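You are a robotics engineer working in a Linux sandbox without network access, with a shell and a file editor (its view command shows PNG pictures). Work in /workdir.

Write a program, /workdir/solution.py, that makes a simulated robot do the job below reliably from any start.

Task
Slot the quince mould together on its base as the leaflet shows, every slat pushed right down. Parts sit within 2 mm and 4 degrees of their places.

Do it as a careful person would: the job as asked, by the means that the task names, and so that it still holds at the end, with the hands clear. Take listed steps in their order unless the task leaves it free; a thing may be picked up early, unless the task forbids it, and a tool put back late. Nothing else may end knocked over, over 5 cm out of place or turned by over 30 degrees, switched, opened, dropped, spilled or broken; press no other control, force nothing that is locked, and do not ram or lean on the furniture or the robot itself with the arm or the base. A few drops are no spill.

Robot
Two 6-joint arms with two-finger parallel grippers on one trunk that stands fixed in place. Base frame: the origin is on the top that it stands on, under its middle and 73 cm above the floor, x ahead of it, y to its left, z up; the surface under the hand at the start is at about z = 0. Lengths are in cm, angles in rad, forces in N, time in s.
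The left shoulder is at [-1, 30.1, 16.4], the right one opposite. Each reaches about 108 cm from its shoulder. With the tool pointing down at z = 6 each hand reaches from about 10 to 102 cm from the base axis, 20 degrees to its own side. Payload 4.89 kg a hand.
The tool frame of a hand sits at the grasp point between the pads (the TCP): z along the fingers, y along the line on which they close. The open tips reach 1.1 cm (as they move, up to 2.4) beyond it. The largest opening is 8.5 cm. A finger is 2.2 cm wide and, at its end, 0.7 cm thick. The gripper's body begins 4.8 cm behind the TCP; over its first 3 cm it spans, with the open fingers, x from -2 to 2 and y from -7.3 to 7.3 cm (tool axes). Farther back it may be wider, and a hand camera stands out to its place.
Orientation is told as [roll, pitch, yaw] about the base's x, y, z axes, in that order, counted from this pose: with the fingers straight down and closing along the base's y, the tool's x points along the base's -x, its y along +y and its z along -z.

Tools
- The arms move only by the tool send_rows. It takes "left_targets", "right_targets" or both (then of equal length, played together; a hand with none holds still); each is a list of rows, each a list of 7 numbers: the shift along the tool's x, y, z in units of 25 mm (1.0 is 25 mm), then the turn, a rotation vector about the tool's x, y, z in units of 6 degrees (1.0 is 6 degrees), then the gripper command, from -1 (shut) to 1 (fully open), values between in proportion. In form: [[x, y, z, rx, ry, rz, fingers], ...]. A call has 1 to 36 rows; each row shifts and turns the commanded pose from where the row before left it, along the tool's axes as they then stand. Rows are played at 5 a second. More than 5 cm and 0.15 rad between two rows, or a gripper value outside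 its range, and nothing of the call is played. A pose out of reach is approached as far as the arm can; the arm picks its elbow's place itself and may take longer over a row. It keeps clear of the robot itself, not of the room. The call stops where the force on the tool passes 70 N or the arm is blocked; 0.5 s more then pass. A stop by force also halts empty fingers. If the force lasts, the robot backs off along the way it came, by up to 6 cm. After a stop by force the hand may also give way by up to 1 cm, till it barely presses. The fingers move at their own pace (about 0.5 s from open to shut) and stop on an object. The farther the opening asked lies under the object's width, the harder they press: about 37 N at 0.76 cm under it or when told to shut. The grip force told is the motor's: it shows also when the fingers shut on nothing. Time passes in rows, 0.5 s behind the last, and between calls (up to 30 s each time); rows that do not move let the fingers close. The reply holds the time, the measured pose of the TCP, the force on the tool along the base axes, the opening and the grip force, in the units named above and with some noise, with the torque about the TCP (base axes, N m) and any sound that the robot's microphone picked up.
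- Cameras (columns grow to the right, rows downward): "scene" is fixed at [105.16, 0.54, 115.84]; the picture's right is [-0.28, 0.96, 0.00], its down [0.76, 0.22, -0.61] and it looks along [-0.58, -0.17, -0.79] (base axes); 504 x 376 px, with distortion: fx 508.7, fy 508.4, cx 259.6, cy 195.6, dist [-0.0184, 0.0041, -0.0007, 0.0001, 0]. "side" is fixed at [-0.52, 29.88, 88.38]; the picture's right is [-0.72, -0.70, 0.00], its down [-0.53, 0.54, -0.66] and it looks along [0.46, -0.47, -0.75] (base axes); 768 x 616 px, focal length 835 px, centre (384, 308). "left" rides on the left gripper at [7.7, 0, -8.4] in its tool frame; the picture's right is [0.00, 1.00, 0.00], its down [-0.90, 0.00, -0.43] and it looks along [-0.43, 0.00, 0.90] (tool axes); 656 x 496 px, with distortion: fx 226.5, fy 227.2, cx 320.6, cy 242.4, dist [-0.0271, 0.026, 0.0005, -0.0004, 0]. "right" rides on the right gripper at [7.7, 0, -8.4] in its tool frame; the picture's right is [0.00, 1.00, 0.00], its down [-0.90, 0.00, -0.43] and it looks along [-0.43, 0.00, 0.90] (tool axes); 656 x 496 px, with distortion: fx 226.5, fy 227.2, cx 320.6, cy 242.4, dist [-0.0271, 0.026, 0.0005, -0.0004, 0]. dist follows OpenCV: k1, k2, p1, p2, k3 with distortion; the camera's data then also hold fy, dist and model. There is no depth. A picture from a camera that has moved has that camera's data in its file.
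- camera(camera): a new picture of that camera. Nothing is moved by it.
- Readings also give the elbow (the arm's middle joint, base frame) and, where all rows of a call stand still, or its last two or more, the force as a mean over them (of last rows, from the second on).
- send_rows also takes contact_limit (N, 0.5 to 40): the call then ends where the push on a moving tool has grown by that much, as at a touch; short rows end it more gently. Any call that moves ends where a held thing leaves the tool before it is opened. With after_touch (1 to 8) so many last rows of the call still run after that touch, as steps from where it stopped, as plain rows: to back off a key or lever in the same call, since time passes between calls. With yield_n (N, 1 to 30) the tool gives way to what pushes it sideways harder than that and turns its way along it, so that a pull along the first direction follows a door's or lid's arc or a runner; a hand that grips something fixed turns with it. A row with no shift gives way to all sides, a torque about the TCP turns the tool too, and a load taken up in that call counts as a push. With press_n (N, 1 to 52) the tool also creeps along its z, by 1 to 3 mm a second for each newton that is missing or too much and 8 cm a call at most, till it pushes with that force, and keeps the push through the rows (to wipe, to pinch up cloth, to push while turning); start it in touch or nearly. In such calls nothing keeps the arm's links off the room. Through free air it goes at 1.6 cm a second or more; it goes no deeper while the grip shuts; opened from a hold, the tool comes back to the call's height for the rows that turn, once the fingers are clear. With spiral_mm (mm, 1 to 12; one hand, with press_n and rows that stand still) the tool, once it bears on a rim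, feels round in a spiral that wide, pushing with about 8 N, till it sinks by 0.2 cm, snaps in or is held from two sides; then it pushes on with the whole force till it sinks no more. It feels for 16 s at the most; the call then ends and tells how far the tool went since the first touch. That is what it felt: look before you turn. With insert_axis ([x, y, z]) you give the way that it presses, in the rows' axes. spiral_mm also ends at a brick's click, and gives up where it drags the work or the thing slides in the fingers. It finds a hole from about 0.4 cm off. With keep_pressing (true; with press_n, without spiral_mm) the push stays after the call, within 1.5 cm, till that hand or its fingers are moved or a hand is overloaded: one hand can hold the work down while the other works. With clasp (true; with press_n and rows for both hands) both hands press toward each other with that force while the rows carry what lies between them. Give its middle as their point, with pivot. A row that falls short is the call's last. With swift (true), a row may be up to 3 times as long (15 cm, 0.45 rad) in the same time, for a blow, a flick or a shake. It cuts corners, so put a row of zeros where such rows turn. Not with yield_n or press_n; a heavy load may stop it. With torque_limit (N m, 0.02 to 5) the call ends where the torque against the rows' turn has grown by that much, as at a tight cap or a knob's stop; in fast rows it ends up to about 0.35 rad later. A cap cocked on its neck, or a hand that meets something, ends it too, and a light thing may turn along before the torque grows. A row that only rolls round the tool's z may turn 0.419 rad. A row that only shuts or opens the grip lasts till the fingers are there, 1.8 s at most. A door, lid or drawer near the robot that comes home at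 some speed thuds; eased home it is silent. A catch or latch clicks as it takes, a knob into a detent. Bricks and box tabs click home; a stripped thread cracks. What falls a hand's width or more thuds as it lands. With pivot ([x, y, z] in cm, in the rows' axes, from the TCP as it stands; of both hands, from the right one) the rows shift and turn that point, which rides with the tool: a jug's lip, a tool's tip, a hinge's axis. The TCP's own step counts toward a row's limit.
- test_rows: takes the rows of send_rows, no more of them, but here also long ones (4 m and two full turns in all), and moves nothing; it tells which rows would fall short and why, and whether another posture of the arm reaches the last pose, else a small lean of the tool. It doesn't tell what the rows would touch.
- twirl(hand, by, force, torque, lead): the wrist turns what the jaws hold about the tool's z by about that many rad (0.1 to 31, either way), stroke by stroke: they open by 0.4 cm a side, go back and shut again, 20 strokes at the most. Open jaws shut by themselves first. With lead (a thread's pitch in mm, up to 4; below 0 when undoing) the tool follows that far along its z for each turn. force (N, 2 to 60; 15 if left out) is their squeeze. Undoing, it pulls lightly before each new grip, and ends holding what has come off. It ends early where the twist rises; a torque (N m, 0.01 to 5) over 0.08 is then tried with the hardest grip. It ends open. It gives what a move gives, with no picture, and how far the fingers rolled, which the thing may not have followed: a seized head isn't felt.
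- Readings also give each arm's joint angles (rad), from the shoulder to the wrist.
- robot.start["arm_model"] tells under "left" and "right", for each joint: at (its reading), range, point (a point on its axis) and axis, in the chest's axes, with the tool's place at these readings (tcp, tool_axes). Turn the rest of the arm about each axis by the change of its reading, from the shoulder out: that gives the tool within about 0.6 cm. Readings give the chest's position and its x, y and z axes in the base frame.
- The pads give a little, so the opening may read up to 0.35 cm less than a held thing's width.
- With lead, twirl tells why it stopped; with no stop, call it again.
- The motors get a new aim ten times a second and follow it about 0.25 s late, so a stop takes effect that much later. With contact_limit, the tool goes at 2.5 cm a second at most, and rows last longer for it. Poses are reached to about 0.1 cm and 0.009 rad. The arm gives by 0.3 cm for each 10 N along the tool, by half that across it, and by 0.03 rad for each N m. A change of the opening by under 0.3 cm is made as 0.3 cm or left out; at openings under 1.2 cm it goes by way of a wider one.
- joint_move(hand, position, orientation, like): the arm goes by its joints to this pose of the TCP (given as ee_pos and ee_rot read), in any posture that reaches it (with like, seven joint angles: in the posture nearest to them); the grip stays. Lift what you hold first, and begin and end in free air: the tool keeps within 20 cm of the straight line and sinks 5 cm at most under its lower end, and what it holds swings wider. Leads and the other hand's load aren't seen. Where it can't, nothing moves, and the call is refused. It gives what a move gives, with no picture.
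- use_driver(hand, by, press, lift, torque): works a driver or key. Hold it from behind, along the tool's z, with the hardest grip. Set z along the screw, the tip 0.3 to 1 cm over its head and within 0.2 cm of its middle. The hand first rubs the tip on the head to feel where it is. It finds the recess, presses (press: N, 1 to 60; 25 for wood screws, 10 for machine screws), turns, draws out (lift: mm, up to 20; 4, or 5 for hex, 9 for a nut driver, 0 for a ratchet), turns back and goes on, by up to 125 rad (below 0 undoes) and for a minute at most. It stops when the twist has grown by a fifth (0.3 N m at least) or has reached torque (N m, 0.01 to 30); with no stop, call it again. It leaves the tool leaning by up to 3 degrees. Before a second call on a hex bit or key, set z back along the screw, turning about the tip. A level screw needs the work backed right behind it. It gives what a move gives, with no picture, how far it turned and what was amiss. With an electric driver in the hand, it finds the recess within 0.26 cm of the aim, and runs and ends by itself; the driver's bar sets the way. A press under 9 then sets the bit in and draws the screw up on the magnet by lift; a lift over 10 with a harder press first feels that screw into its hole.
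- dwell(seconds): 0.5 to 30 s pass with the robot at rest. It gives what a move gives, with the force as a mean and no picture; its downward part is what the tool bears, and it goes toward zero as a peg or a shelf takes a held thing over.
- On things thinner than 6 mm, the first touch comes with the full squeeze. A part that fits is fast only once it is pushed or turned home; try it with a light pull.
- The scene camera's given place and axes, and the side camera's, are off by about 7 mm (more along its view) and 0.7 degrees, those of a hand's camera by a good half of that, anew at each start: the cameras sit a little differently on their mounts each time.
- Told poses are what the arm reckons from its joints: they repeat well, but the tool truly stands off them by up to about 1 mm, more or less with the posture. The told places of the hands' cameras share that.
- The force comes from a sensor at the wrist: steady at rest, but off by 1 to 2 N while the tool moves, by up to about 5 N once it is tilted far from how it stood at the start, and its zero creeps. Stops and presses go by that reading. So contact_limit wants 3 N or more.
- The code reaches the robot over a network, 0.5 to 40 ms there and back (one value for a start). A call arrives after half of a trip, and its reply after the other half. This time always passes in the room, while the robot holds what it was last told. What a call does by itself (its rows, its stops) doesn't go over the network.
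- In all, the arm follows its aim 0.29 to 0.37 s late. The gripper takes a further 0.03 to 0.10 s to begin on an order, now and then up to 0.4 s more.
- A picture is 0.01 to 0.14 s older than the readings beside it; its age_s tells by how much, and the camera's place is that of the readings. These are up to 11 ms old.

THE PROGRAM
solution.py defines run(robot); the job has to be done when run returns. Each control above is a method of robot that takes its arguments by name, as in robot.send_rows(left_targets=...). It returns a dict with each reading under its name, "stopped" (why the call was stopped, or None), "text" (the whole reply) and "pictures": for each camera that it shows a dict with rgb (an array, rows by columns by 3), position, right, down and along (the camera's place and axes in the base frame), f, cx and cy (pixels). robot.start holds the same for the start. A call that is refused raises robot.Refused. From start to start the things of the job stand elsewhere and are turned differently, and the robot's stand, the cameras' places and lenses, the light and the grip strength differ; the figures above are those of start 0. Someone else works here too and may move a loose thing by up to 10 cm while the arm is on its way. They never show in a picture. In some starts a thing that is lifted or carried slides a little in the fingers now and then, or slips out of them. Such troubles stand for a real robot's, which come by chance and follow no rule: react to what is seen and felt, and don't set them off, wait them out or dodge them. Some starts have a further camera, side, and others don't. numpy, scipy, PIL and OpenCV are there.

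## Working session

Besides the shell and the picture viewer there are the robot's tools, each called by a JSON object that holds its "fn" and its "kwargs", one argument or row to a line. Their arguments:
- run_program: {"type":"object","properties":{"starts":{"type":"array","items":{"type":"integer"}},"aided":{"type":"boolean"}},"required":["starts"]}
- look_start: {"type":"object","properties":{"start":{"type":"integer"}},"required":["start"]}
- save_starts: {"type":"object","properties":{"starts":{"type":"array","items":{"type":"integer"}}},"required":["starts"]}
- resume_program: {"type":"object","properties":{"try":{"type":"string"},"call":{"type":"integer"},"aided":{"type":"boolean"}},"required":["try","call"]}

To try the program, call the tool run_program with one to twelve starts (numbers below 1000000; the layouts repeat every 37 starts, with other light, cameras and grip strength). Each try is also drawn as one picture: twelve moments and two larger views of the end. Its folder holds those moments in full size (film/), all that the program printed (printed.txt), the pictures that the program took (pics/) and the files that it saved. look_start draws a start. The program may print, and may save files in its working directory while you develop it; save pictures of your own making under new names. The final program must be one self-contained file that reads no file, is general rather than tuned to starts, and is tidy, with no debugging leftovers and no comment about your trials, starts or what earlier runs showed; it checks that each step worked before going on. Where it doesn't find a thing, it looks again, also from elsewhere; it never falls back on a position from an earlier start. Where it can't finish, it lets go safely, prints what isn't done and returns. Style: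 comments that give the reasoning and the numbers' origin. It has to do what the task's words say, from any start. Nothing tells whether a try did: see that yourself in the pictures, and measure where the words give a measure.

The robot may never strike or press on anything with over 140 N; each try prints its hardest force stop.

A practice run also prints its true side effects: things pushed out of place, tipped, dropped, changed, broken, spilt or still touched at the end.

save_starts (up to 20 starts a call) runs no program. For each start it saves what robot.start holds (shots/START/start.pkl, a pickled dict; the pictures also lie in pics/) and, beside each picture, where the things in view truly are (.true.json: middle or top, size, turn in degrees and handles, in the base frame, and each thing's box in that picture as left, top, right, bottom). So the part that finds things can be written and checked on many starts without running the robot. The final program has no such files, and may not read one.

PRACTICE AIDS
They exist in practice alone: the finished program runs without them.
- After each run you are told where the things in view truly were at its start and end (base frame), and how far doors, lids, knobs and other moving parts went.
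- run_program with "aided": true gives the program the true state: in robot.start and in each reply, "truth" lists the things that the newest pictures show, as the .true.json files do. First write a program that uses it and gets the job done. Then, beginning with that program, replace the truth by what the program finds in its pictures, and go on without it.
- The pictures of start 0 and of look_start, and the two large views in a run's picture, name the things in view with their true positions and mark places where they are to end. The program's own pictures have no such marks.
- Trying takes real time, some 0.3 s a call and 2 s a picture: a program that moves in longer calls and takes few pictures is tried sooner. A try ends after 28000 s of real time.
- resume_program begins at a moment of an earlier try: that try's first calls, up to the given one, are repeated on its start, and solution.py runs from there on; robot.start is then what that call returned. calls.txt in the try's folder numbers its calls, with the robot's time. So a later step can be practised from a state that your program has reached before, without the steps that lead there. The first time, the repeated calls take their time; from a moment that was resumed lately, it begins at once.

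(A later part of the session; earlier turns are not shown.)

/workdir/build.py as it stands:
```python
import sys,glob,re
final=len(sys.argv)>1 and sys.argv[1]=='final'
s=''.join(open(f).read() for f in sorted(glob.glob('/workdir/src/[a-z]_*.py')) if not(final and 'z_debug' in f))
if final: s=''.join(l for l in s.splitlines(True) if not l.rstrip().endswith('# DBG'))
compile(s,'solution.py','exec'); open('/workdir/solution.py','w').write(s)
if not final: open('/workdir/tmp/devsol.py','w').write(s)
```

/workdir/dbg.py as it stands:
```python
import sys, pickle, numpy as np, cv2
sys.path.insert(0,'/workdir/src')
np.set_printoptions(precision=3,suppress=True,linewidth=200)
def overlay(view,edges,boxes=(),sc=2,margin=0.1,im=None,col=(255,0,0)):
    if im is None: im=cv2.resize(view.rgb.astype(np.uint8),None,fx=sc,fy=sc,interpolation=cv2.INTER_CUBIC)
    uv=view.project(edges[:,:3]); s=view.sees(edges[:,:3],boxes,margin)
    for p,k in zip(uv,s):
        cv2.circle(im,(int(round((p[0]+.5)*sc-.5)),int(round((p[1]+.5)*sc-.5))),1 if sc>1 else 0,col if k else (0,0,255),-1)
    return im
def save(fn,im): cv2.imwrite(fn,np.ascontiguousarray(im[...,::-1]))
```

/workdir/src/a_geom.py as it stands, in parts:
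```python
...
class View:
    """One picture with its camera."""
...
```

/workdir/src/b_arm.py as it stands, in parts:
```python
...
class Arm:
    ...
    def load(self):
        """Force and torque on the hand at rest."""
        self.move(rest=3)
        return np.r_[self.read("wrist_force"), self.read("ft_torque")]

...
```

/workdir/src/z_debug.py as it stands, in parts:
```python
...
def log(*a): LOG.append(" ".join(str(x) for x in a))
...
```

```bash
cd /workdir
cut -c1-170 runs/007_start0/log.txt | grep -v "search" | head -150
```

```text
 spot 1 base (35.03 -8.68 3.05 | 0.1 -0.1 -86.9) 1.0 902
 spot 2 base (34.77 -8.92 3.09 | -0.1 0.1 -86.9) 0.99 1053
 spot 3 base (34.68 -8.88 3.06 | -0.0 -0.0 -86.9) 1.0 1057
 spot 4 base (34.86 -9.26 3.05 | 0.0 -0.1 -86.9) 1.0 892
calib right [-0.051  0.058  0.545 -0.001 -0.004  0.007 -0.253  0.18   0.001 -0.008] [ 0.1  0.  -0.7  1.7 -1.1 -0.1  0.8  0.   1.6 -1.1  0.6  0.1 -0.9 -0.2 -0.3  0.  -0.4 
 spot 5 base (34.93 -9.31 2.81 | 0.3 -0.6 -87.7) 1.0 1078
 spot 6 base (34.99 -8.75 2.77 | -0.4 -0.4 -87.8) 0.99 897
 spot 7 base (34.90 -9.06 2.84 | 0.0 -0.6 -87.7) 1.0 1058
 spot 8 base (34.97 -9.03 2.70 | 0.1 -0.8 -87.8) 1.0 1057
 spot 9 base (35.21 -9.15 2.75 | 0.7 -0.2 -87.8) 1.0 898
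calib left [-0.138  0.168  0.25   0.002  0.013 -0.001 -0.231 -0.054  0.     0.007] [ 0.1  0.4  0.3  2.6 -1.8 -0.2  1.  -0.5  0.8 -1.   0.6  0.4 -0.7 -0.2 -0.1 -0.5 -1.4 -
 spot 11 rail holder (32.60 16.39 1.78 | 0.1 -0.1 -0.2) 0.85 540
 part 11 (32.60 16.39 6.02 | -0.0 -0.0 -0.1) 0.78 123
 part 12 (-0.07 0.02 0.71 | -0.2 0.2 0.1) 0.72 84
 grasp 13 (-0.08 -0.01 0.72 | -0.2 0.1 0.1) 0.81 94 w 0.59
 grasp 14 (-0.08 -0.01 0.72 | -0.2 0.1 -0.1) 0.74 86 w 0.59
 spot 14 base (35.18 -8.91 2.60 | 0.2 0.0 -87.4) 1.0 659
 err [0.158 0.068 3.035] [ 0.003 -0.001  0.   ]
 grasp 15 (-0.08 -0.01 0.72 | -0.2 0.1 0.1) 0.76 88 w 0.59
 spot 15 base (35.17 -8.93 2.62 | 0.2 -0.1 -87.4) 0.99 510
 err [0.01  0.053 0.015] [ 0.003 -0.001  0.003]
 grasp 16 (-0.07 -0.01 0.72 | -0.2 0.2 -0.1) 0.84 98 w 0.59
 spot 16 base (35.17 -8.93 2.62 | 0.2 -0.1 -87.4) 1.0 514
 err [0.034 0.048 0.075] [0.003 0.    0.001]
 grasp 17 (-0.08 -0.02 0.72 | -0.2 0.1 -0.1) 0.8 93 w 0.59
 spot 17 base (35.16 -8.93 2.63 | 0.2 -0.1 -87.4) 1.0 515
 err [0.023 0.063 0.038] [ 0.003 -0.001 -0.001]
 grasp 18 (-0.08 -0.01 0.72 | -0.2 0.1 -0.2) 0.84 98 w 0.59
 spot 18 base (35.16 -8.92 2.62 | 0.2 -0.1 -87.4) 1.0 511
 err [-0.037 -0.003  0.047] [ 0.002 -0.002 -0.001]
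  in [ 0.3   0.2  -1.   -0.03  0.05  0.01]
  slid [ 0.8  -2.4  -0.1  -0.11  0.14  0.02]
  level [ 0.2  -1.6   0.3  -0.03  0.02 -0.01]
  pressed [-0.4   1.4   8.9  -0.21  0.12 -0.03] (-0.08 0.02 4.57 | 0.0 -0.1 0.1)
 grasp 19 (-0.08 -0.02 0.73 | -0.2 0.0 -0.1) 0.82 95 w 0.59
  eased [ 0.   -0.5   4.    0.32  0.11  0.02]
 spot 20 base (35.17 -8.92 2.61 | 0.2 -0.1 -87.4) 1.0 652
PLACED middle rail 20 (-0.05 0.02 0.08 | -0.0 -0.3 0.2) 0.82 129 81.0
 spot 21 rail holder (32.63 16.36 1.78 | -0.0 -0.1 -0.2) 0.87 545
 part 21 (32.60 11.56 6.03 | -0.0 -0.0 -0.2) 0.97 182
 part 22 (-0.01 -0.04 0.70 | 0.2 0.0 0.0) 0.96 129
 grasp 23 (-0.03 -0.03 0.71 | 0.2 0.0 -0.1) 0.89 119 w 0.99
 grasp 24 (-0.03 -0.02 0.70 | 0.2 0.1 -0.1) 0.87 117 w 0.99
 spot 24 base (35.16 -8.93 2.62 | 0.0 -0.0 -87.4) 1.0 524
 err [0.088 0.071 3.005] [-0.001  0.004  0.   ]
 grasp 25 (-0.03 -0.02 0.70 | 0.2 0.1 -0.1) 0.87 116 w 0.99
 spot 25 base (35.17 -8.96 2.62 | -0.0 -0.1 -87.4) 1.0 384
 err [-0.016  0.011 -0.018] [-0.002  0.004  0.001]
  in [-0.8  -0.6   0.1   0.05 -0.11  0.  ]
  slid [-0.9  -3.2   0.1   0.03 -0.03  0.01]
  level [-1.4  -1.5   0.5  -0.05 -0.07  0.  ]
  pressed [-3.    2.8  12.7  -0.22  0.   -0.05] (-0.07 -5.56 4.57 | 0.2 0.2 0.0)
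 grasp 26 (-0.04 -0.02 0.72 | 0.2 -0.1 -0.2) 0.88 118 w 0.99
  eased [-1.3   0.5   4.4   0.05 -0.03  0.05]
 spot 27 base (35.16 -8.93 2.62 | -0.0 -0.1 -87.4) 1.0 537
PLACED side rail 27 (-0.06 0.04 0.09 | 0.0 -0.1 -0.1) 0.95 179 113.8
 spot 28 rail holder (32.60 16.40 1.80 | 0.1 -0.2 -0.3) 0.92 596
 part 28 (32.61 21.19 6.05 | 0.0 -0.0 -0.3) 1.0 188
 part 29 (-0.08 0.04 0.78 | -0.1 -0.1 -0.2) 0.93 124
 grasp 30 (-0.07 -0.01 0.78 | -0.1 -0.0 -0.2) 0.91 122 w 0.99
 grasp 31 (-0.07 -0.01 0.78 | -0.1 -0.1 -0.2) 0.9 121 w 0.99
 spot 31 base (35.16 -8.89 2.60 | 0.2 -0.0 -87.5) 1.0 355
 err [ 0.17  -0.062  2.915] [-0.003 -0.004  0.001]
 grasp 32 (-0.07 -0.01 0.78 | -0.1 -0.1 -0.2) 0.92 123 w 0.99
 spot 32 base (35.17 -8.92 2.59 | 0.1 -0.1 -87.5) 0.98 262
 err [-0.066  0.035  0.013] [ 0.003 -0.     0.001]
 grasp 33 (-0.07 -0.01 0.78 | -0.1 -0.1 -0.2) 0.93 124 w 0.99
 spot 33 base (35.13 -8.88 2.59 | 0.1 -0.1 -87.5) 0.98 260
 err [0.052 0.001 0.043] [ 0.002 -0.001  0.   ]
  in [ 0.2  -0.2  -0.3   0.06  0.01 -0.02]
  slid [-0.2  -0.6  -0.4   0.09 -0.04  0.  ]
  level [ 0.2  -2.6   0.2   0.18 -0.02 -0.01]
  pressed [-3.2   4.1  11.2   0.2   0.05  0.02] (-0.03 5.68 4.59 | -0.1 -0.1 0.1)
 grasp 34 (-0.07 -0.01 0.78 | -0.1 -0.1 -0.2) 0.89 119 w 0.99
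  eased [-0.9  -0.8   5.1   0.48  0.03  0.04]
 spot 35 base (35.15 -8.90 2.62 | 0.1 -0.0 -87.4) 0.99 385
PLACED side rail 35 (-0.04 0.04 0.11 | -0.0 -0.1 0.0) 0.96 181 148.0
 spot 37 slat holder (34.26 -36.86 1.78 | -0.1 0.1 -0.0) 0.92 663
 part 37 (34.26 -34.48 5.29 | 0.0 0.0 -0.1) 0.72 79
 part 38 (-2.66 0.07 0.51 | -0.1 0.1 -0.0) 0.75 82
 grasp 39 (-2.66 0.01 0.51 | -0.1 0.1 -0.0) 0.74 81 w 0.59
 grasp 40 (-2.67 0.01 0.50 | -0.1 -0.1 -0.1) 0.83 91 w 0.59
 spot 40 base (35.01 -8.99 2.59 | -0.1 0.1 -87.4) 1.0 551
 err [0.149 0.14  3.001] [ 0.    -0.006 -0.001]
 grasp 41 (-2.68 0.02 0.49 | -0.1 -0.2 -0.1) 0.75 82 w 0.59
 spot 41 base (35.04 -8.99 2.59 | -0.1 0.0 -87.4) 1.0 534
 err [0.031 0.031 0.016] [-0.    -0.009 -0.001]
 grasp 42 (-2.69 0.02 0.48 | -0.1 -0.4 -0.1) 0.84 92 w 0.59
 spot 42 base (35.04 -9.00 2.61 | -0.1 0.0 -87.4) 1.0 538
 err [-0.005  0.004  0.069] [-0.002 -0.003 -0.001]
  down [-0.1  -0.7  -0.4   0.08 -0.01 -0.01] (-3.17 0.02 7.00 | -0.0 -0.3 90.0)
  down [ 0.    0.2  -0.5  -0.04  0.    0.  ] (-3.18 -0.00 6.38 | -0.0 -0.3 90.0)
  down [ 0.6  -0.2   0.    0.02  0.04  0.  ] (-3.15 -0.05 5.39 | -0.0 -0.3 90.0)
  down [ 0.4   0.1   0.   -0.03  0.05 -0.01] (-3.16 -0.04 4.63 | -0.0 -0.3 90.0)
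  down [-2.8  -1.   10.7  -0.06 -0.25 -0.02] (-3.19 -0.01 4.45 | -0.0 -0.5 90.1)
 grasp 43 (-2.69 0.01 0.48 | -0.1 -0.3 -0.3) 0.75 83 w 0.59
 spot 44 base (35.05 -8.98 2.61 | -0.1 0.0 -87.4) 0.98 503
PLACED thin slat 44 (0.03 0.06 -0.04 | 0.0 -0.1 -0.2) 0.86 95 188.3
 spot 45 slat holder (34.27 -36.85 1.78 | 0.2 0.0 -0.1) 0.9 614
 part 45 (34.26 -39.28 5.29 | -0.0 0.0 -0.1) 0.74 81
 part 46 (-2.58 0.03 0.57 | -0.1 -0.3 -0.2) 0.79 87
 grasp 47 (-2.59 0.02 0.54 | -0.1 -0.2 -0.2) 0.75 82 w 0.59
 grasp 48 (-2.60 0.02 0.54 | -0.1 -0.4 -0.1) 0.85 93 w 0.59
 spot 48 base (35.02 -9.00 2.60 | -0.1 0.0 -87.4) 0.93 471
 err [ 0.007 -0.051  3.021] [-0.003 -0.001  0.   ]
 grasp 49 (-2.60 0.02 0.55 | -0.1 -0.5 -0.1) 0.81 89 w 0.59
 spot 49 base (35.04 -8.95 2.60 | -0.1 -0.1 -87.4) 0.99 466
 err [ 0.045 -0.038 -0.034] [-0.003 -0.003  0.   ]
  down [-0.1   0.2  -0.4  -0.04 -0.03  0.01] (3.13 0.06 6.99 | -0.1 -0.3 90.1)
  down [-0.3   0.6  -0.7  -0.03 -0.05 -0.01] (3.13 0.04 6.40 | -0.1 -0.3 90.1)
  down [-0.3  -0.5  -0.1   0.08 -0.05  0.  ] (3.13 0.02 5.35 | -0.1 -0.3 90.1)
  down [ 0.    0.5  -0.9  -0.06  0.    0.01] (3.12 0.00 4.54 | -0.1 -0.3 90.1)
  down [-1.6   0.3   7.2  -0.11 -0.42 -0.01] (3.12 0.08 4.43 | -0.1 -0.6 90.1)
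 grasp 50 (-2.60 0.01 0.61 | -0.1 -0.7 -0.3) 0.75 82 w 0.59
 spot 51 base (35.05 -8.97 2.60 | -0.0 -0.1 -87.4) 0.95 428
PLACED thin slat 51 (-0.01 -0.02 -0.05 | 0.0 -0.0 -0.0) 0.84 92 220.6
 spot 52 slat holder (34.24 -36.88 1.78 | -0.1 0.1 -0.0) 0.95 623
 part 52 (34.23 -29.66 5.29 | -0.0 0.0 -0.1) 1.0 116
 part 53 (-2.59 -0.01 0.57 | -0.1 -0.2 -0.1) 0.95 110
 grasp 54 (-2.58 0.00 0.58 | -0.1 0.0 0.1) 0.91 106 w 0.99
 grasp 55 (-2.58 0.00 0.58 | -0.1 0.0 -0.0) 0.86 100 w 0.99
 spot 55 base (35.01 -8.99 2.63 | -0.1 0.2 -87.4) 0.88 361
 err [0.067 0.056 3.012] [-0.     0.002 -0.007]
 grasp 56 (-2.57 -0.00 0.59 | -0.1 0.1 -0.1) 0.88 102 w 0.99
 spot 56 base (35.01 -8.99 2.63 | -0.0 0.1 -87.4) 0.9 298
 err [ 0.04  -0.049  0.002] [0.    0.002 0.   ]
  down [ 0.7   0.   -0.6  -0.01  0.1  -0.02] (-9.25 0.06 7.06 | 0.0 0.0 90.1)
  down [ 1.1   0.9   0.9  -0.02  0.18 -0.02] (-9.26 0.06 6.49 | 0.0 0.1 90.0)
  down [ 0.4   0.4  -0.4  -0.06  0.06 -0.01] (-9.27 0.06 5.49 | 0.2 -0.3 90.0)
  down [ 0.6   0.9  -0.9  -0.14  0.09 -0.02] (-9.28 0.06 4.62 | 0.2 -0.3 90.0)
  down [ 0.1  -0.3   8.2  -0.23  0.48  0.03] (-9.30 0.06 4.49 | 0.2 -0.2 90.0)
 grasp 57 (-2.54 0.01 0.64 | -0.1 0.5 -0.2) 0.91 105 w 0.99
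 spot 58 base (35.04 -9.02 2.64 | 0.0 0.1 -87.4) 0.87 264
PLACED end slat 58 (0.11 0.01 0.13 | -0.0 0.8 -0.1) 0.96 111 252.5
 spot 59 slat holder (34.30 -36.83 1.76 | 0.1 0.1 -0.1) 0.96 655
 part 59 (34.28 -44.04 5.28 | 0.0 0.0 -0.1) 1.0 116
 part 60 (-2.60 0.03 0.59 | -0.1 0.0 -0.1) 0.94 109
 grasp 61 (-2.58 0.02 0.62 | -0.1 0.3 -0.1) 0.95 110 w 0.99
 grasp 62 (-2.60 0.01 0.61 | -0.1 0.2 -0.2) 0.91 105 w 0.99
 spot 62 base (35.08 -8.98 2.62 | -0.1 -0.1 -87.4) 0.9 311
 err [-0.041 -0.046  2.954] [ 0.    -0.006 -0.006]
 grasp 63 (-2.61 0.01 0.62 | -0.1 -0.1 -0.2) 0.88 102 w 0.99
 spot 63 base (35.08 -8.95 2.61 | -0.1 -0.1 -87.4) 0.95 278
 err [ 0.006 -0.041 -0.011] [ 0.    -0.01  -0.007]
 grasp 64 (-2.62 0.01 0.60 | -0.1 -0.2 -0.2) 0.91 105 w 0.99
 spot 64 base (35.08 -8.97 2.62 | -0.0 -0.1 -87.4) 0.95 281
 err [ 0.04   0.003 -0.009] [-0.002 -0.004  0.002]
  down [ 0.3   0.   -0.5   0.01  0.03  0.01] (9.27 0.04 6.94 | -0.1 -0.3 90.1)
  down [-0.2  -0.1  -0.6   0.01 -0.04  0.  ] (9.27 0.05 6.33 | -0.1 -0.3 90.1)
  down [-0.8   0.9  -0.5  -0.13 -0.13  0.  ] (9.29 0.01 5.28 | -0.1 -0.3 90.1)
```

View /workdir/runs/007_start0/film.png

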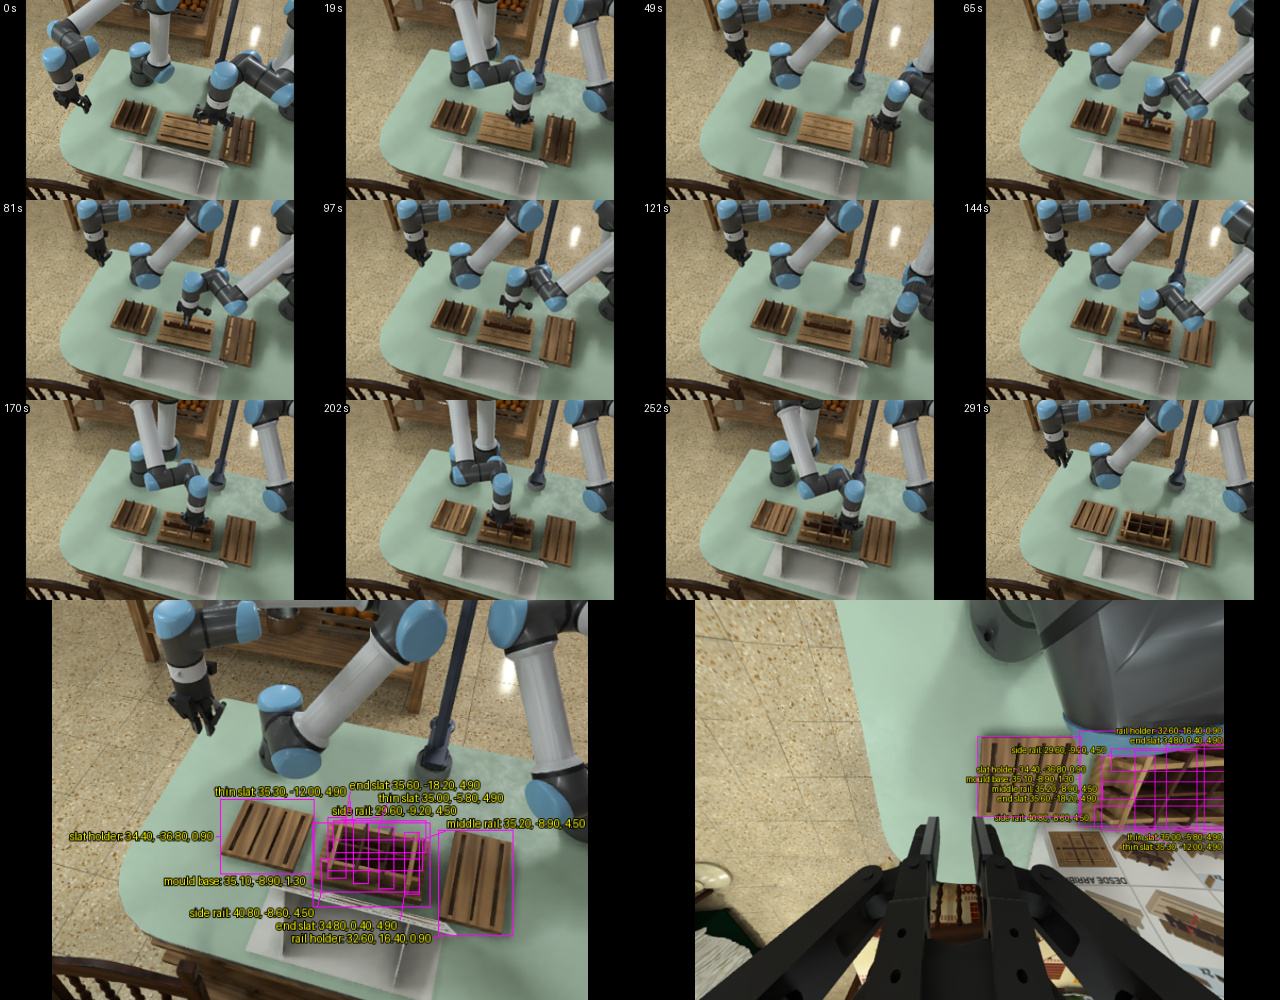

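{"fn": "run_program", "kwargs": {
  "starts": [1,2,3,4,5,6,8,10]
}}

```text
start 1: the program ran to its end; ended at 56 s after 37 calls; force stops 0; side effects: none; picture: runs/008_start1/film.png
truly, at the start (base frame, cm): mould base middle [34.0, -6.6, 1.3], turned -82.0 degrees; side rail middle [32.6, 21.2, 3.4], turned 0.0 degrees; middle rail middle [32.6, 16.4, 3.4], turned 0.0 degrees; side rail middle [32.6, 11.6, 3.4], turned 0.0 degrees; end slat middle [32.4, -28.1, 3.1], turned 11.0 degrees; thin slat middle [33.3, -32.8, 3.1], turned 11.0 degrees; thin slat middle [34.2, -37.5, 3.1], turned 11.0 degrees; end slat middle [35.1, -42.3, 3.1], turned 11.0 degrees; mould leaflet middle [56.2, -12.1, 13.3], turned -91.0 degrees; slat holder middle [33.8, -35.2, 0.9], turned -79.0 degrees; spinner crank middle [105.0, 7.6, 20.9], turned to -0.0 degrees (shut 0.0, open 360.0); rail holder middle [32.6, 16.4, 0.9], turned -90.0 degrees; spinner lid middle [105.0, 3.2, 15.7], turned to -0.0 degrees (shut 0.0, open 100.0)
truly, at the end (base frame, cm): mould base middle [34.0, -6.6, 1.3], turned -82.0 degrees; side rail middle [32.6, 21.2, 3.4], turned 0.0 degrees; middle rail middle [32.5, 16.7, 3.4], turned 0.0 degrees; side rail middle [32.6, 11.6, 3.4], turned 0.0 degrees; end slat middle [32.4, -28.1, 3.1], turned 11.0 degrees; thin slat middle [33.3, -32.8, 3.1], turned 11.0 degrees; thin slat middle [34.2, -37.5, 3.1], turned 11.0 degrees; end slat middle [35.1, -42.3, 3.1], turned 11.0 degrees; rail holder middle [32.6, 16.4, 0.9], turned -90.0 degrees; slat holder middle [33.8, -35.2, 0.9], turned -79.0 degrees; mould leaflet middle [56.2, -12.1, 13.3], turned -91.0 degrees
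truly, parts that move: spinner crank turns from 0 (shut) to 360 (open) degrees: -0 at the start, -0 to -0 on the way, -0 at the end; spinner lid turns from 0 (shut) to 100 (open) degrees: -0 at the start, -0 to -0 on the way, -0 at the end
Not done: part lost

start 2: the program ran to its end; ended at 285 s after 236 calls; force stops 0; side effects: none; picture: runs/008_start2/film.png
truly, at the start (base frame, cm): mould base middle [34.3, -6.3, 1.3], turned -89.0 degrees; side rail middle [32.6, 21.2, 3.4], turned 0.0 degrees; middle rail middle [32.6, 16.4, 3.4], turned 0.0 degrees; side rail middle [32.6, 11.6, 3.4], turned 0.0 degrees; end slat middle [33.4, -27.7, 3.1], turned -10.0 degrees; thin slat middle [32.6, -32.4, 3.1], turned -10.0 degrees; thin slat middle [31.8, -37.2, 3.1], turned -10.0 degrees; end slat middle [31.0, -41.9, 3.1], turned -10.0 degrees; mould leaflet middle [55.7, -9.3, 13.3], turned -90.0 degrees; slat holder middle [32.2, -34.8, 0.9], turned -100.0 degrees; spinner crank middle [105.0, 7.6, 20.9], turned to -0.0 degrees (shut 0.0, open 360.0); rail holder middle [32.6, 16.4, 0.9], turned -90.0 degrees; spinner lid middle [105.0, 3.2, 15.7], turned to -0.0 degrees (shut 0.0, open 100.0); spinner basket middle [105.0, 3.0, 8.2], turned to 0.0 degrees (shut 0.0, open 360.0); salad spinner middle [105.0, 2.2, 9.5], turned 180.0 degrees
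truly, at the end (base frame, cm): mould base middle [34.3, -6.3, 1.3], turned -89.0 degrees; side rail middle [39.9, -6.2, 4.5], turned -89.0 degrees; middle rail middle [34.3, -6.2, 4.5], turned -89.0 degrees; side rail middle [28.7, -6.3, 4.5], turned -89.0 degrees; end slat middle [34.2, 3.1, 4.9], turned 1.0 degrees; thin slat middle [34.3, -3.2, 4.9], turned 1.0 degrees; thin slat middle [34.4, -9.4, 4.9], turned 1.0 degrees; end slat middle [34.4, -15.5, 4.9], turned 1.0 degrees; slat holder middle [32.2, -34.8, 0.9], turned -100.0 degrees; rail holder middle [32.6, 16.4, 0.9], turned -90.0 degrees
truly, parts that move: spinner crank turns from 0 (shut) to 360 (open) degrees: -0 at the start, -0 to -0 on the way, -0 at the end; spinner lid turns from 0 (shut) to 100 (open) degrees: -0 at the start, -0 to -0 on the way, -0 at the end; spinner basket turns from 0 (shut) to 360 (open) degrees: 0 at the start, 0 to 0 on the way, 0 at the end

start 3: the program ran to its end; ended at 301 s after 258 calls; force stops 0; side effects: none; picture: runs/008_start3/film.png
truly, at the start (base frame, cm): mould base middle [33.7, -8.5, 1.3], turned 69.0 degrees; side rail middle [37.1, 21.4, 3.4], turned 1.0 degrees; middle rail middle [37.2, 16.6, 3.4], turned 1.0 degrees; side rail middle [37.4, 11.8, 3.4], turned 1.0 degrees; end slat middle [37.1, -28.6, 3.1], turned 3.0 degrees; thin slat middle [37.4, -33.4, 3.1], turned 3.0 degrees; thin slat middle [37.6, -38.1, 3.1], turned 3.0 degrees; end slat middle [37.9, -42.9, 3.1], turned 3.0 degrees; mould leaflet middle [61.3, -8.5, 13.3], turned -89.0 degrees; slat holder middle [37.5, -35.7, 0.9], turned -87.0 degrees; rail holder middle [37.2, 16.6, 0.9], turned -89.0 degrees
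truly, at the end (base frame, cm): mould base middle [33.7, -8.6, 1.3], turned 69.0 degrees; side rail middle [28.4, -6.5, 4.5], turned 69.0 degrees; middle rail middle [33.6, -8.5, 4.5], turned 69.0 degrees; side rail middle [38.9, -10.6, 4.5], turned 69.0 degrees; end slat middle [30.2, -17.2, 4.9], turned -21.0 degrees; thin slat middle [32.5, -11.4, 4.9], turned -21.0 degrees; thin slat middle [34.8, -5.6, 4.9], turned -21.0 degrees; end slat middle [37.0, 0.1, 4.9], turned -21.0 degrees; slat holder middle [37.5, -35.7, 0.9], turned -87.0 degrees; rail holder middle [37.2, 16.6, 0.9], turned -89.0 degrees

start 4: the program ran to its end; ended at 285 s after 234 calls; force stops 0; side effects: none; picture: runs/008_start4/film.png
truly, at the start (base frame, cm): mould base middle [28.5, -5.3, 1.3], turned -17.0 degrees; side rail middle [32.6, 21.2, 3.4], turned 0.0 degrees; middle rail middle [32.6, 16.4, 3.4], turned 0.0 degrees; side rail middle [32.6, 11.6, 3.4], turned 0.0 degrees; end slat middle [34.7, -29.0, 3.1], turned 3.0 degrees; thin slat middle [35.0, -33.8, 3.1], turned 3.0 degrees; thin slat middle [35.2, -38.6, 3.1], turned 3.0 degrees; end slat middle [35.5, -43.4, 3.1], turned 3.0 degrees; mould leaflet middle [55.9, -12.0, 13.3], turned -89.0 degrees; slat holder middle [35.1, -36.2, 0.9], turned -87.0 degrees; rail holder middle [32.6, 16.4, 0.9], turned -90.0 degrees
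truly, at the end (base frame, cm): mould base middle [28.5, -5.3, 1.3], turned -17.0 degrees; side rail middle [30.1, 0.0, 4.5], turned -17.0 degrees; middle rail middle [28.5, -5.4, 4.5], turned -17.0 degrees; side rail middle [26.9, -10.7, 4.5], turned -17.0 degrees; end slat middle [19.5, -2.7, 4.9], turned 73.0 degrees; thin slat middle [25.5, -4.4, 4.9], turned 73.0 degrees; thin slat middle [31.5, -6.3, 4.9], turned 73.0 degrees; end slat middle [37.5, -8.0, 4.9], turned 73.0 degrees; slat holder middle [35.1, -36.1, 0.9], turned -87.0 degrees; rail holder middle [32.6, 16.4, 0.9], turned -90.0 degrees

start 5: the program ran to its end; ended at 278 s after 232 calls; force stops 0; side effects: none; picture: runs/008_start5/film.png
truly, at the start (base frame, cm): mould base middle [34.2, -10.3, 1.3], turned -104.0 degrees; side rail middle [37.6, 21.2, 3.4], turned 0.0 degrees; middle rail middle [37.6, 16.4, 3.4], turned 0.0 degrees; side rail middle [37.6, 11.6, 3.4], turned 0.0 degrees; end slat middle [38.7, -30.2, 3.1], turned -2.0 degrees; thin slat middle [38.5, -35.0, 3.1], turned -2.0 degrees; thin slat middle [38.3, -39.8, 3.1], turned -2.0 degrees; end slat middle [38.1, -44.6, 3.1], turned -2.0 degrees; mould leaflet middle [60.5, -10.0, 13.3], turned -90.0 degrees; rail holder middle [37.6, 16.4, 0.9], turned -90.0 degrees; slat holder middle [38.4, -37.4, 0.9], turned -92.0 degrees
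truly, at the end (base frame, cm): mould base middle [34.2, -10.3, 1.3], turned -104.0 degrees; side rail middle [28.8, -8.9, 4.5], turned 76.0 degrees; middle rail middle [34.2, -10.3, 4.5], turned 76.0 degrees; side rail middle [39.6, -11.7, 4.5], turned 76.0 degrees; end slat middle [31.9, -19.3, 4.9], turned -15.0 degrees; thin slat middle [33.4, -13.3, 4.9], turned -14.0 degrees; thin slat middle [35.0, -7.3, 4.9], turned -14.0 degrees; end slat middle [36.6, -1.3, 4.9], turned -15.0 degrees; slat holder middle [38.4, -37.5, 0.9], turned -92.0 degrees; rail holder middle [37.6, 16.4, 0.9], turned -90.0 degrees

start 6: the program ran to its end; ended at 164 s after 129 calls; force stops 0; side effects: quince slat is still touched; picture: runs/008_start6/film.png
truly, at the start (base frame, cm): mould base middle [27.8, -9.1, 1.3], turned -124.0 degrees; side rail middle [32.6, 21.2, 3.4], turned 0.0 degrees; middle rail middle [32.6, 16.4, 3.4], turned 0.0 degrees; side rail middle [32.6, 11.6, 3.4], turned 0.0 degrees; end slat middle [32.7, -29.1, 3.1], turned -1.0 degrees; thin slat middle [32.6, -33.9, 3.1], turned -1.0 degrees; thin slat middle [32.5, -38.7, 3.1], turned -1.0 degrees; end slat middle [32.4, -43.5, 3.1], turned -1.0 degrees; mould leaflet middle [55.5, -20.7, 13.3], turned -89.0 degrees; slat holder middle [32.6, -36.3, 0.9], turned -91.0 degrees; rail holder middle [32.6, 16.4, 0.9], turned -90.0 degrees
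truly, at the end (base frame, cm): mould base middle [27.8, -9.1, 1.3], turned -124.0 degrees; side rail middle [23.2, -6.0, 4.5], turned 56.0 degrees; middle rail middle [27.8, -9.2, 4.5], turned 56.0 degrees; side rail middle [32.4, -12.3, 4.5], turned 56.0 degrees; end slat middle [32.7, -29.1, 3.1], turned -1.0 degrees; thin slat middle [26.1, -11.8, 11.6], turned -34.0 degrees; thin slat middle [32.5, -38.7, 3.1], turned -1.0 degrees; end slat middle [32.4, -43.5, 3.1], turned -1.0 degrees; slat holder middle [32.6, -36.3, 0.9], turned -91.0 degrees; mould leaflet middle [55.5, -20.7, 13.3], turned -89.0 degrees; rail holder middle [32.6, 16.4, 0.9], turned -90.0 degrees
Not done: part lost

start 8: the program ran to its end; ended at 279 s after 238 calls; force stops 0; side effects: none; picture: runs/008_start8/film.png
truly, at the start (base frame, cm): mould base middle [24.2, -9.1, 1.3], turned -127.0 degrees; side rail middle [27.3, 21.1, 3.4], turned 1.0 degrees; middle rail middle [27.3, 16.3, 3.4], turned 1.0 degrees; side rail middle [27.4, 11.5, 3.4], turned 1.0 degrees; end slat middle [27.6, -29.1, 3.1], turned -2.0 degrees; thin slat middle [27.5, -33.9, 3.1], turned -2.0 degrees; thin slat middle [27.3, -38.7, 3.1], turned -2.0 degrees; end slat middle [27.2, -43.5, 3.1], turned -2.0 degrees; mould leaflet middle [51.4, -9.9, 13.3], turned -91.0 degrees; rail holder middle [27.3, 16.3, 0.9], turned -89.0 degrees; slat holder middle [27.4, -36.3, 0.9], turned -92.0 degrees
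truly, at the end (base frame, cm): mould base middle [24.2, -9.1, 1.3], turned -127.0 degrees; side rail middle [19.8, -5.7, 4.5], turned 53.0 degrees; middle rail middle [24.2, -9.1, 4.5], turned 53.0 degrees; side rail middle [28.7, -12.5, 4.5], turned 53.0 degrees; end slat middle [18.5, -16.4, 4.9], turned -37.0 degrees; thin slat middle [22.3, -11.6, 4.9], turned -37.0 degrees; thin slat middle [26.1, -6.6, 4.9], turned -37.0 degrees; end slat middle [29.9, -1.7, 4.9], turned -38.0 degrees; slat holder middle [27.4, -36.3, 0.9], turned -92.0 degrees; rail holder middle [27.3, 16.3, 0.9], turned -89.0 degrees

start 10: the program ran to its end; ended at 105 s after 91 calls; force stops 0; side effects: quince rail is still touched; picture: runs/008_start10/film.png
truly, at the start (base frame, cm): mould base middle [22.9, -11.6, 1.3], turned -91.0 degrees; side rail middle [22.6, 21.2, 3.4], turned 0.0 degrees; middle rail middle [22.6, 16.4, 3.4], turned 0.0 degrees; side rail middle [22.6, 11.6, 3.4], turned 0.0 degrees; end slat middle [24.0, -29.8, 3.1], turned 0.0 degrees; thin slat middle [24.0, -34.6, 3.1], turned 0.0 degrees; thin slat middle [24.0, -39.4, 3.1], turned 0.0 degrees; end slat middle [24.0, -44.2, 3.1], turned 0.0 degrees; mould leaflet middle [46.1, -13.7, 13.3], turned -91.0 degrees; rail holder middle [22.6, 16.4, 0.9], turned -90.0 degrees; spinner lid middle [95.0, 3.2, 15.7], turned to -0.0 degrees (shut 0.0, open 100.0)
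truly, at the end (base frame, cm): mould base middle [22.9, -11.6, 1.3], turned -91.0 degrees; side rail middle [22.6, 21.2, 3.4], turned 0.0 degrees; middle rail middle [22.9, -11.6, 4.5], turned 89.0 degrees; side rail middle [17.7, -9.3, 12.4], turned 81.0 degrees; end slat middle [24.0, -29.8, 3.1], turned 0.0 degrees; thin slat middle [24.0, -34.6, 3.1], turned 0.0 degrees; thin slat middle [24.0, -39.4, 3.1], turned 0.0 degrees; end slat middle [24.0, -44.2, 3.1], turned 0.0 degrees; mould leaflet middle [46.1, -13.7, 13.3], turned -91.0 degrees; rail holder middle [22.6, 16.4, 0.9], turned -90.0 degrees; slat holder middle [24.0, -37.0, 0.9], turned -90.0 degrees
truly, parts that move: spinner lid turns from 0 (shut) to 100 (open) degrees: -0 at the start, -0 to -0 on the way, -0 at the end
Not done: a side rail could not be lined up
```

```bash
cd /workdir
for s in 1 6 10; do echo == $s; grep -v "search\|calib" runs/008_start$s/log.txt | tail -$([ $s = 10 ] && echo 32 || echo 7) | cut -c1-150; done; grep -h "STOP\|SOUND" runs/008_*/log.txt | cut -c1-200 | head; grep -c . runs/008_start1/calls.txt; tail -7 runs/008_start1/calls.txt
cat >> dbg.py <<'E'
sys.path.insert(0,'/workdir/tmp')
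def shots(run):
    import devsol
    out=[]
    for side,p,E,w,t in pickle.load(open(f'/workdir/runs/{run}/shots.pkl','rb')):
        p=dict(p); p['rgb']=cv2.imdecode(p.pop('png'),1); v=devsol.View(p,E,w); v.side=side; v.t=t; v.no=len(out); v.pic=p; v.E=E; v.w=w; out.append(v)
    return out
def sheet(fn,ims,cols=2,sc=1):
    ims=[np.asarray(i).astype(np.uint8) for i in ims]
    while len(ims)%cols: ims.append(ims[0]*0)
    M=np.vstack([np.hstack(ims[k:k+cols]) for k in range(0,len(ims),cols)])
    save(fn,cv2.resize(M,None,fx=sc,fy=sc,interpolation=cv2.INTER_AREA if sc<1 else cv2.INTER_CUBIC))
if __name__=='__main__':
    ims=[]
    for a in sys.argv[3:]:
        r,k=a.split(':'); S=shots(r); ims+=[S[int(i)].rgb for i in k.split(',')]
    sheet('/workdir/tmp/a.png',ims,int(sys.argv[1]),float(sys.argv[2]))
E
python3 dbg.py 3 0.7 008_start1:-2,-1 008_start6:-2,-1 008_start10:-2,-1
```

```text
== 1
 spot 9 base (33.73 -7.07 3.11 | 0.2 -0.1 -82.0) 0.8 727
 spot 11 rail holder (32.61 16.41 1.79 | -0.2 -0.2 -0.1) 0.84 467
 part 11 (32.61 16.43 6.01 | -0.0 -0.0 -0.0) 0.81 128
 part 12 (-0.04 -0.05 0.70 | -0.1 0.0 -0.1) 0.7 85
 grasp 13 (-0.04 0.03 0.72 | -0.1 -0.0 0.0) 0.84 103 w 0.59
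STOP left stopped in row 4 (left hand): the held thing left the tool; the commanded pose is now the measured one
 grasp 14 (0.01 0.05 0.79 | -0.1 0.2 0.1) 0.23 21 w 0.0
== 6
 spot 35 base (27.83 -9.08 2.61 | 0.0 0.1 55.8) 0.96 381
PLACED side rail 35 (-0.08 -0.01 0.07 | -0.0 -0.1 0.1) 0.98 185 144.8
 spot 37 slat holder (32.62 -36.13 1.76 | 0.0 0.0 -1.2) 0.9 644
 part 37 (32.67 -33.74 5.29 | 0.0 0.0 -1.0) 0.87 96
 part 38 (-2.60 0.07 0.49 | -0.1 -0.1 -0.3) 0.84 92
 grasp 39 (-2.61 0.04 0.49 | -0.1 -0.2 -0.1) 0.84 92 w 0.6
 grasp 40 (-2.62 -0.02 0.47 | -0.1 -0.2 -0.0) 0.34 33 w 0.6
== 10
 spot 24 base (22.92 -11.56 2.60 | -0.3 -0.0 -90.9) 0.99 584
 err [2.435 1.166 6.35 ] [-0.006  0.003 -0.14 ]
 grasp 25 (-0.08 0.00 0.64 | 0.0 -0.3 -0.0) 0.86 114 w 0.99
 spot 25 base (22.92 -11.56 2.60 | -0.3 0.0 -90.9) 0.99 582
 err [2.435 1.165 6.346] [-0.006  0.003 -0.14 ]
 grasp 26 (-0.08 0.00 0.64 | 0.0 -0.3 0.0) 0.86 114 w 0.99
 spot 26 base (22.92 -11.56 2.60 | -0.3 -0.0 -90.9) 1.0 586
 err [2.435 1.164 6.342] [-0.006  0.003 -0.14 ]
 grasp 27 (-0.08 0.00 0.64 | 0.0 -0.3 0.0) 0.87 115 w 0.99
 spot 27 base (22.92 -11.56 2.60 | -0.3 -0.0 -90.9) 0.99 584
 err [2.434 1.162 6.344] [-0.006  0.003 -0.14 ]
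 grasp 28 (-0.08 0.00 0.65 | 0.0 -0.3 -0.0) 0.86 114 w 0.99
 spot 28 base (22.92 -11.56 2.60 | -0.3 -0.0 -90.9) 0.99 584
 err [2.436 1.166 6.344] [-0.006  0.003 -0.14 ]
 grasp 29 (-0.08 0.00 0.64 | 0.0 -0.3 0.0) 0.86 114 w 0.99
 spot 29 base (22.92 -11.56 2.60 | -0.3 -0.0 -90.9) 0.99 584
 err [2.435 1.163 6.34 ] [-0.006  0.002 -0.14 ]
 grasp 30 (-0.08 0.00 0.64 | 0.0 -0.3 0.0) 0.86 113 w 0.99
 spot 30 base (22.92 -11.56 2.60 | -0.3 0.0 -90.9) 0.99 584
 err [2.436 1.163 6.34 ] [-0.006  0.003 -0.14 ]
 grasp 31 (-0.08 0.00 0.65 | 0.0 -0.3 0.0) 0.88 116 w 0.99
 spot 31 base (22.92 -11.56 2.60 | -0.3 -0.0 -90.9) 0.99 584
 err [2.434 1.161 6.342] [-0.006  0.003 -0.14 ]
 grasp 32 (-0.08 0.00 0.64 | 0.0 -0.3 0.0) 0.88 116 w 0.99
 spot 32 base (22.92 -11.56 2.60 | -0.3 -0.0 -90.9) 0.99 583
 err [2.435 1.164 6.347] [-0.006  0.003 -0.14 ]
 grasp 33 (-0.08 0.00 0.65 | 0.0 -0.3 0.0) 0.88 116 w 0.99
 spot 33 base (22.92 -11.56 2.60 | -0.3 -0.0 -90.9) 0.99 584
 err [2.436 1.163 6.343] [-0.006  0.003 -0.14 ]
 grasp 34 (-0.08 0.00 0.64 | 0.0 -0.3 0.0) 0.88 116 w 0.99
 spot 34 base (22.92 -11.56 2.60 | -0.3 -0.0 -90.9) 1.0 585
 err [2.434 1.164 6.345] [-0.006  0.003 -0.14 ]
STOP left stopped in row 4 (left hand): the held thing left the tool; the commanded pose is now the measured one
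STOP right stopped in row 3 (right hand): the force on the tool changed by as much as was asked; the commanded pose now lies on the row's line, as far along as the tool got
STOP right stopped in row 2 (right hand): the force on the tool changed by as much as was asked; the commanded pose now lies on the row's line, as far along as the tool got
STOP right stopped in row 2 (right hand): the force on the tool changed by as much as was asked; the commanded pose now lies on the row's line, as far along as the tool got
37
31 51.7 s send_rows
32 51.7 s camera
33 53.2 s send_rows
34 53.2 s camera
35 54.7 s send_rows
36 56.0 s send_rows
37 56.0 s camera
```

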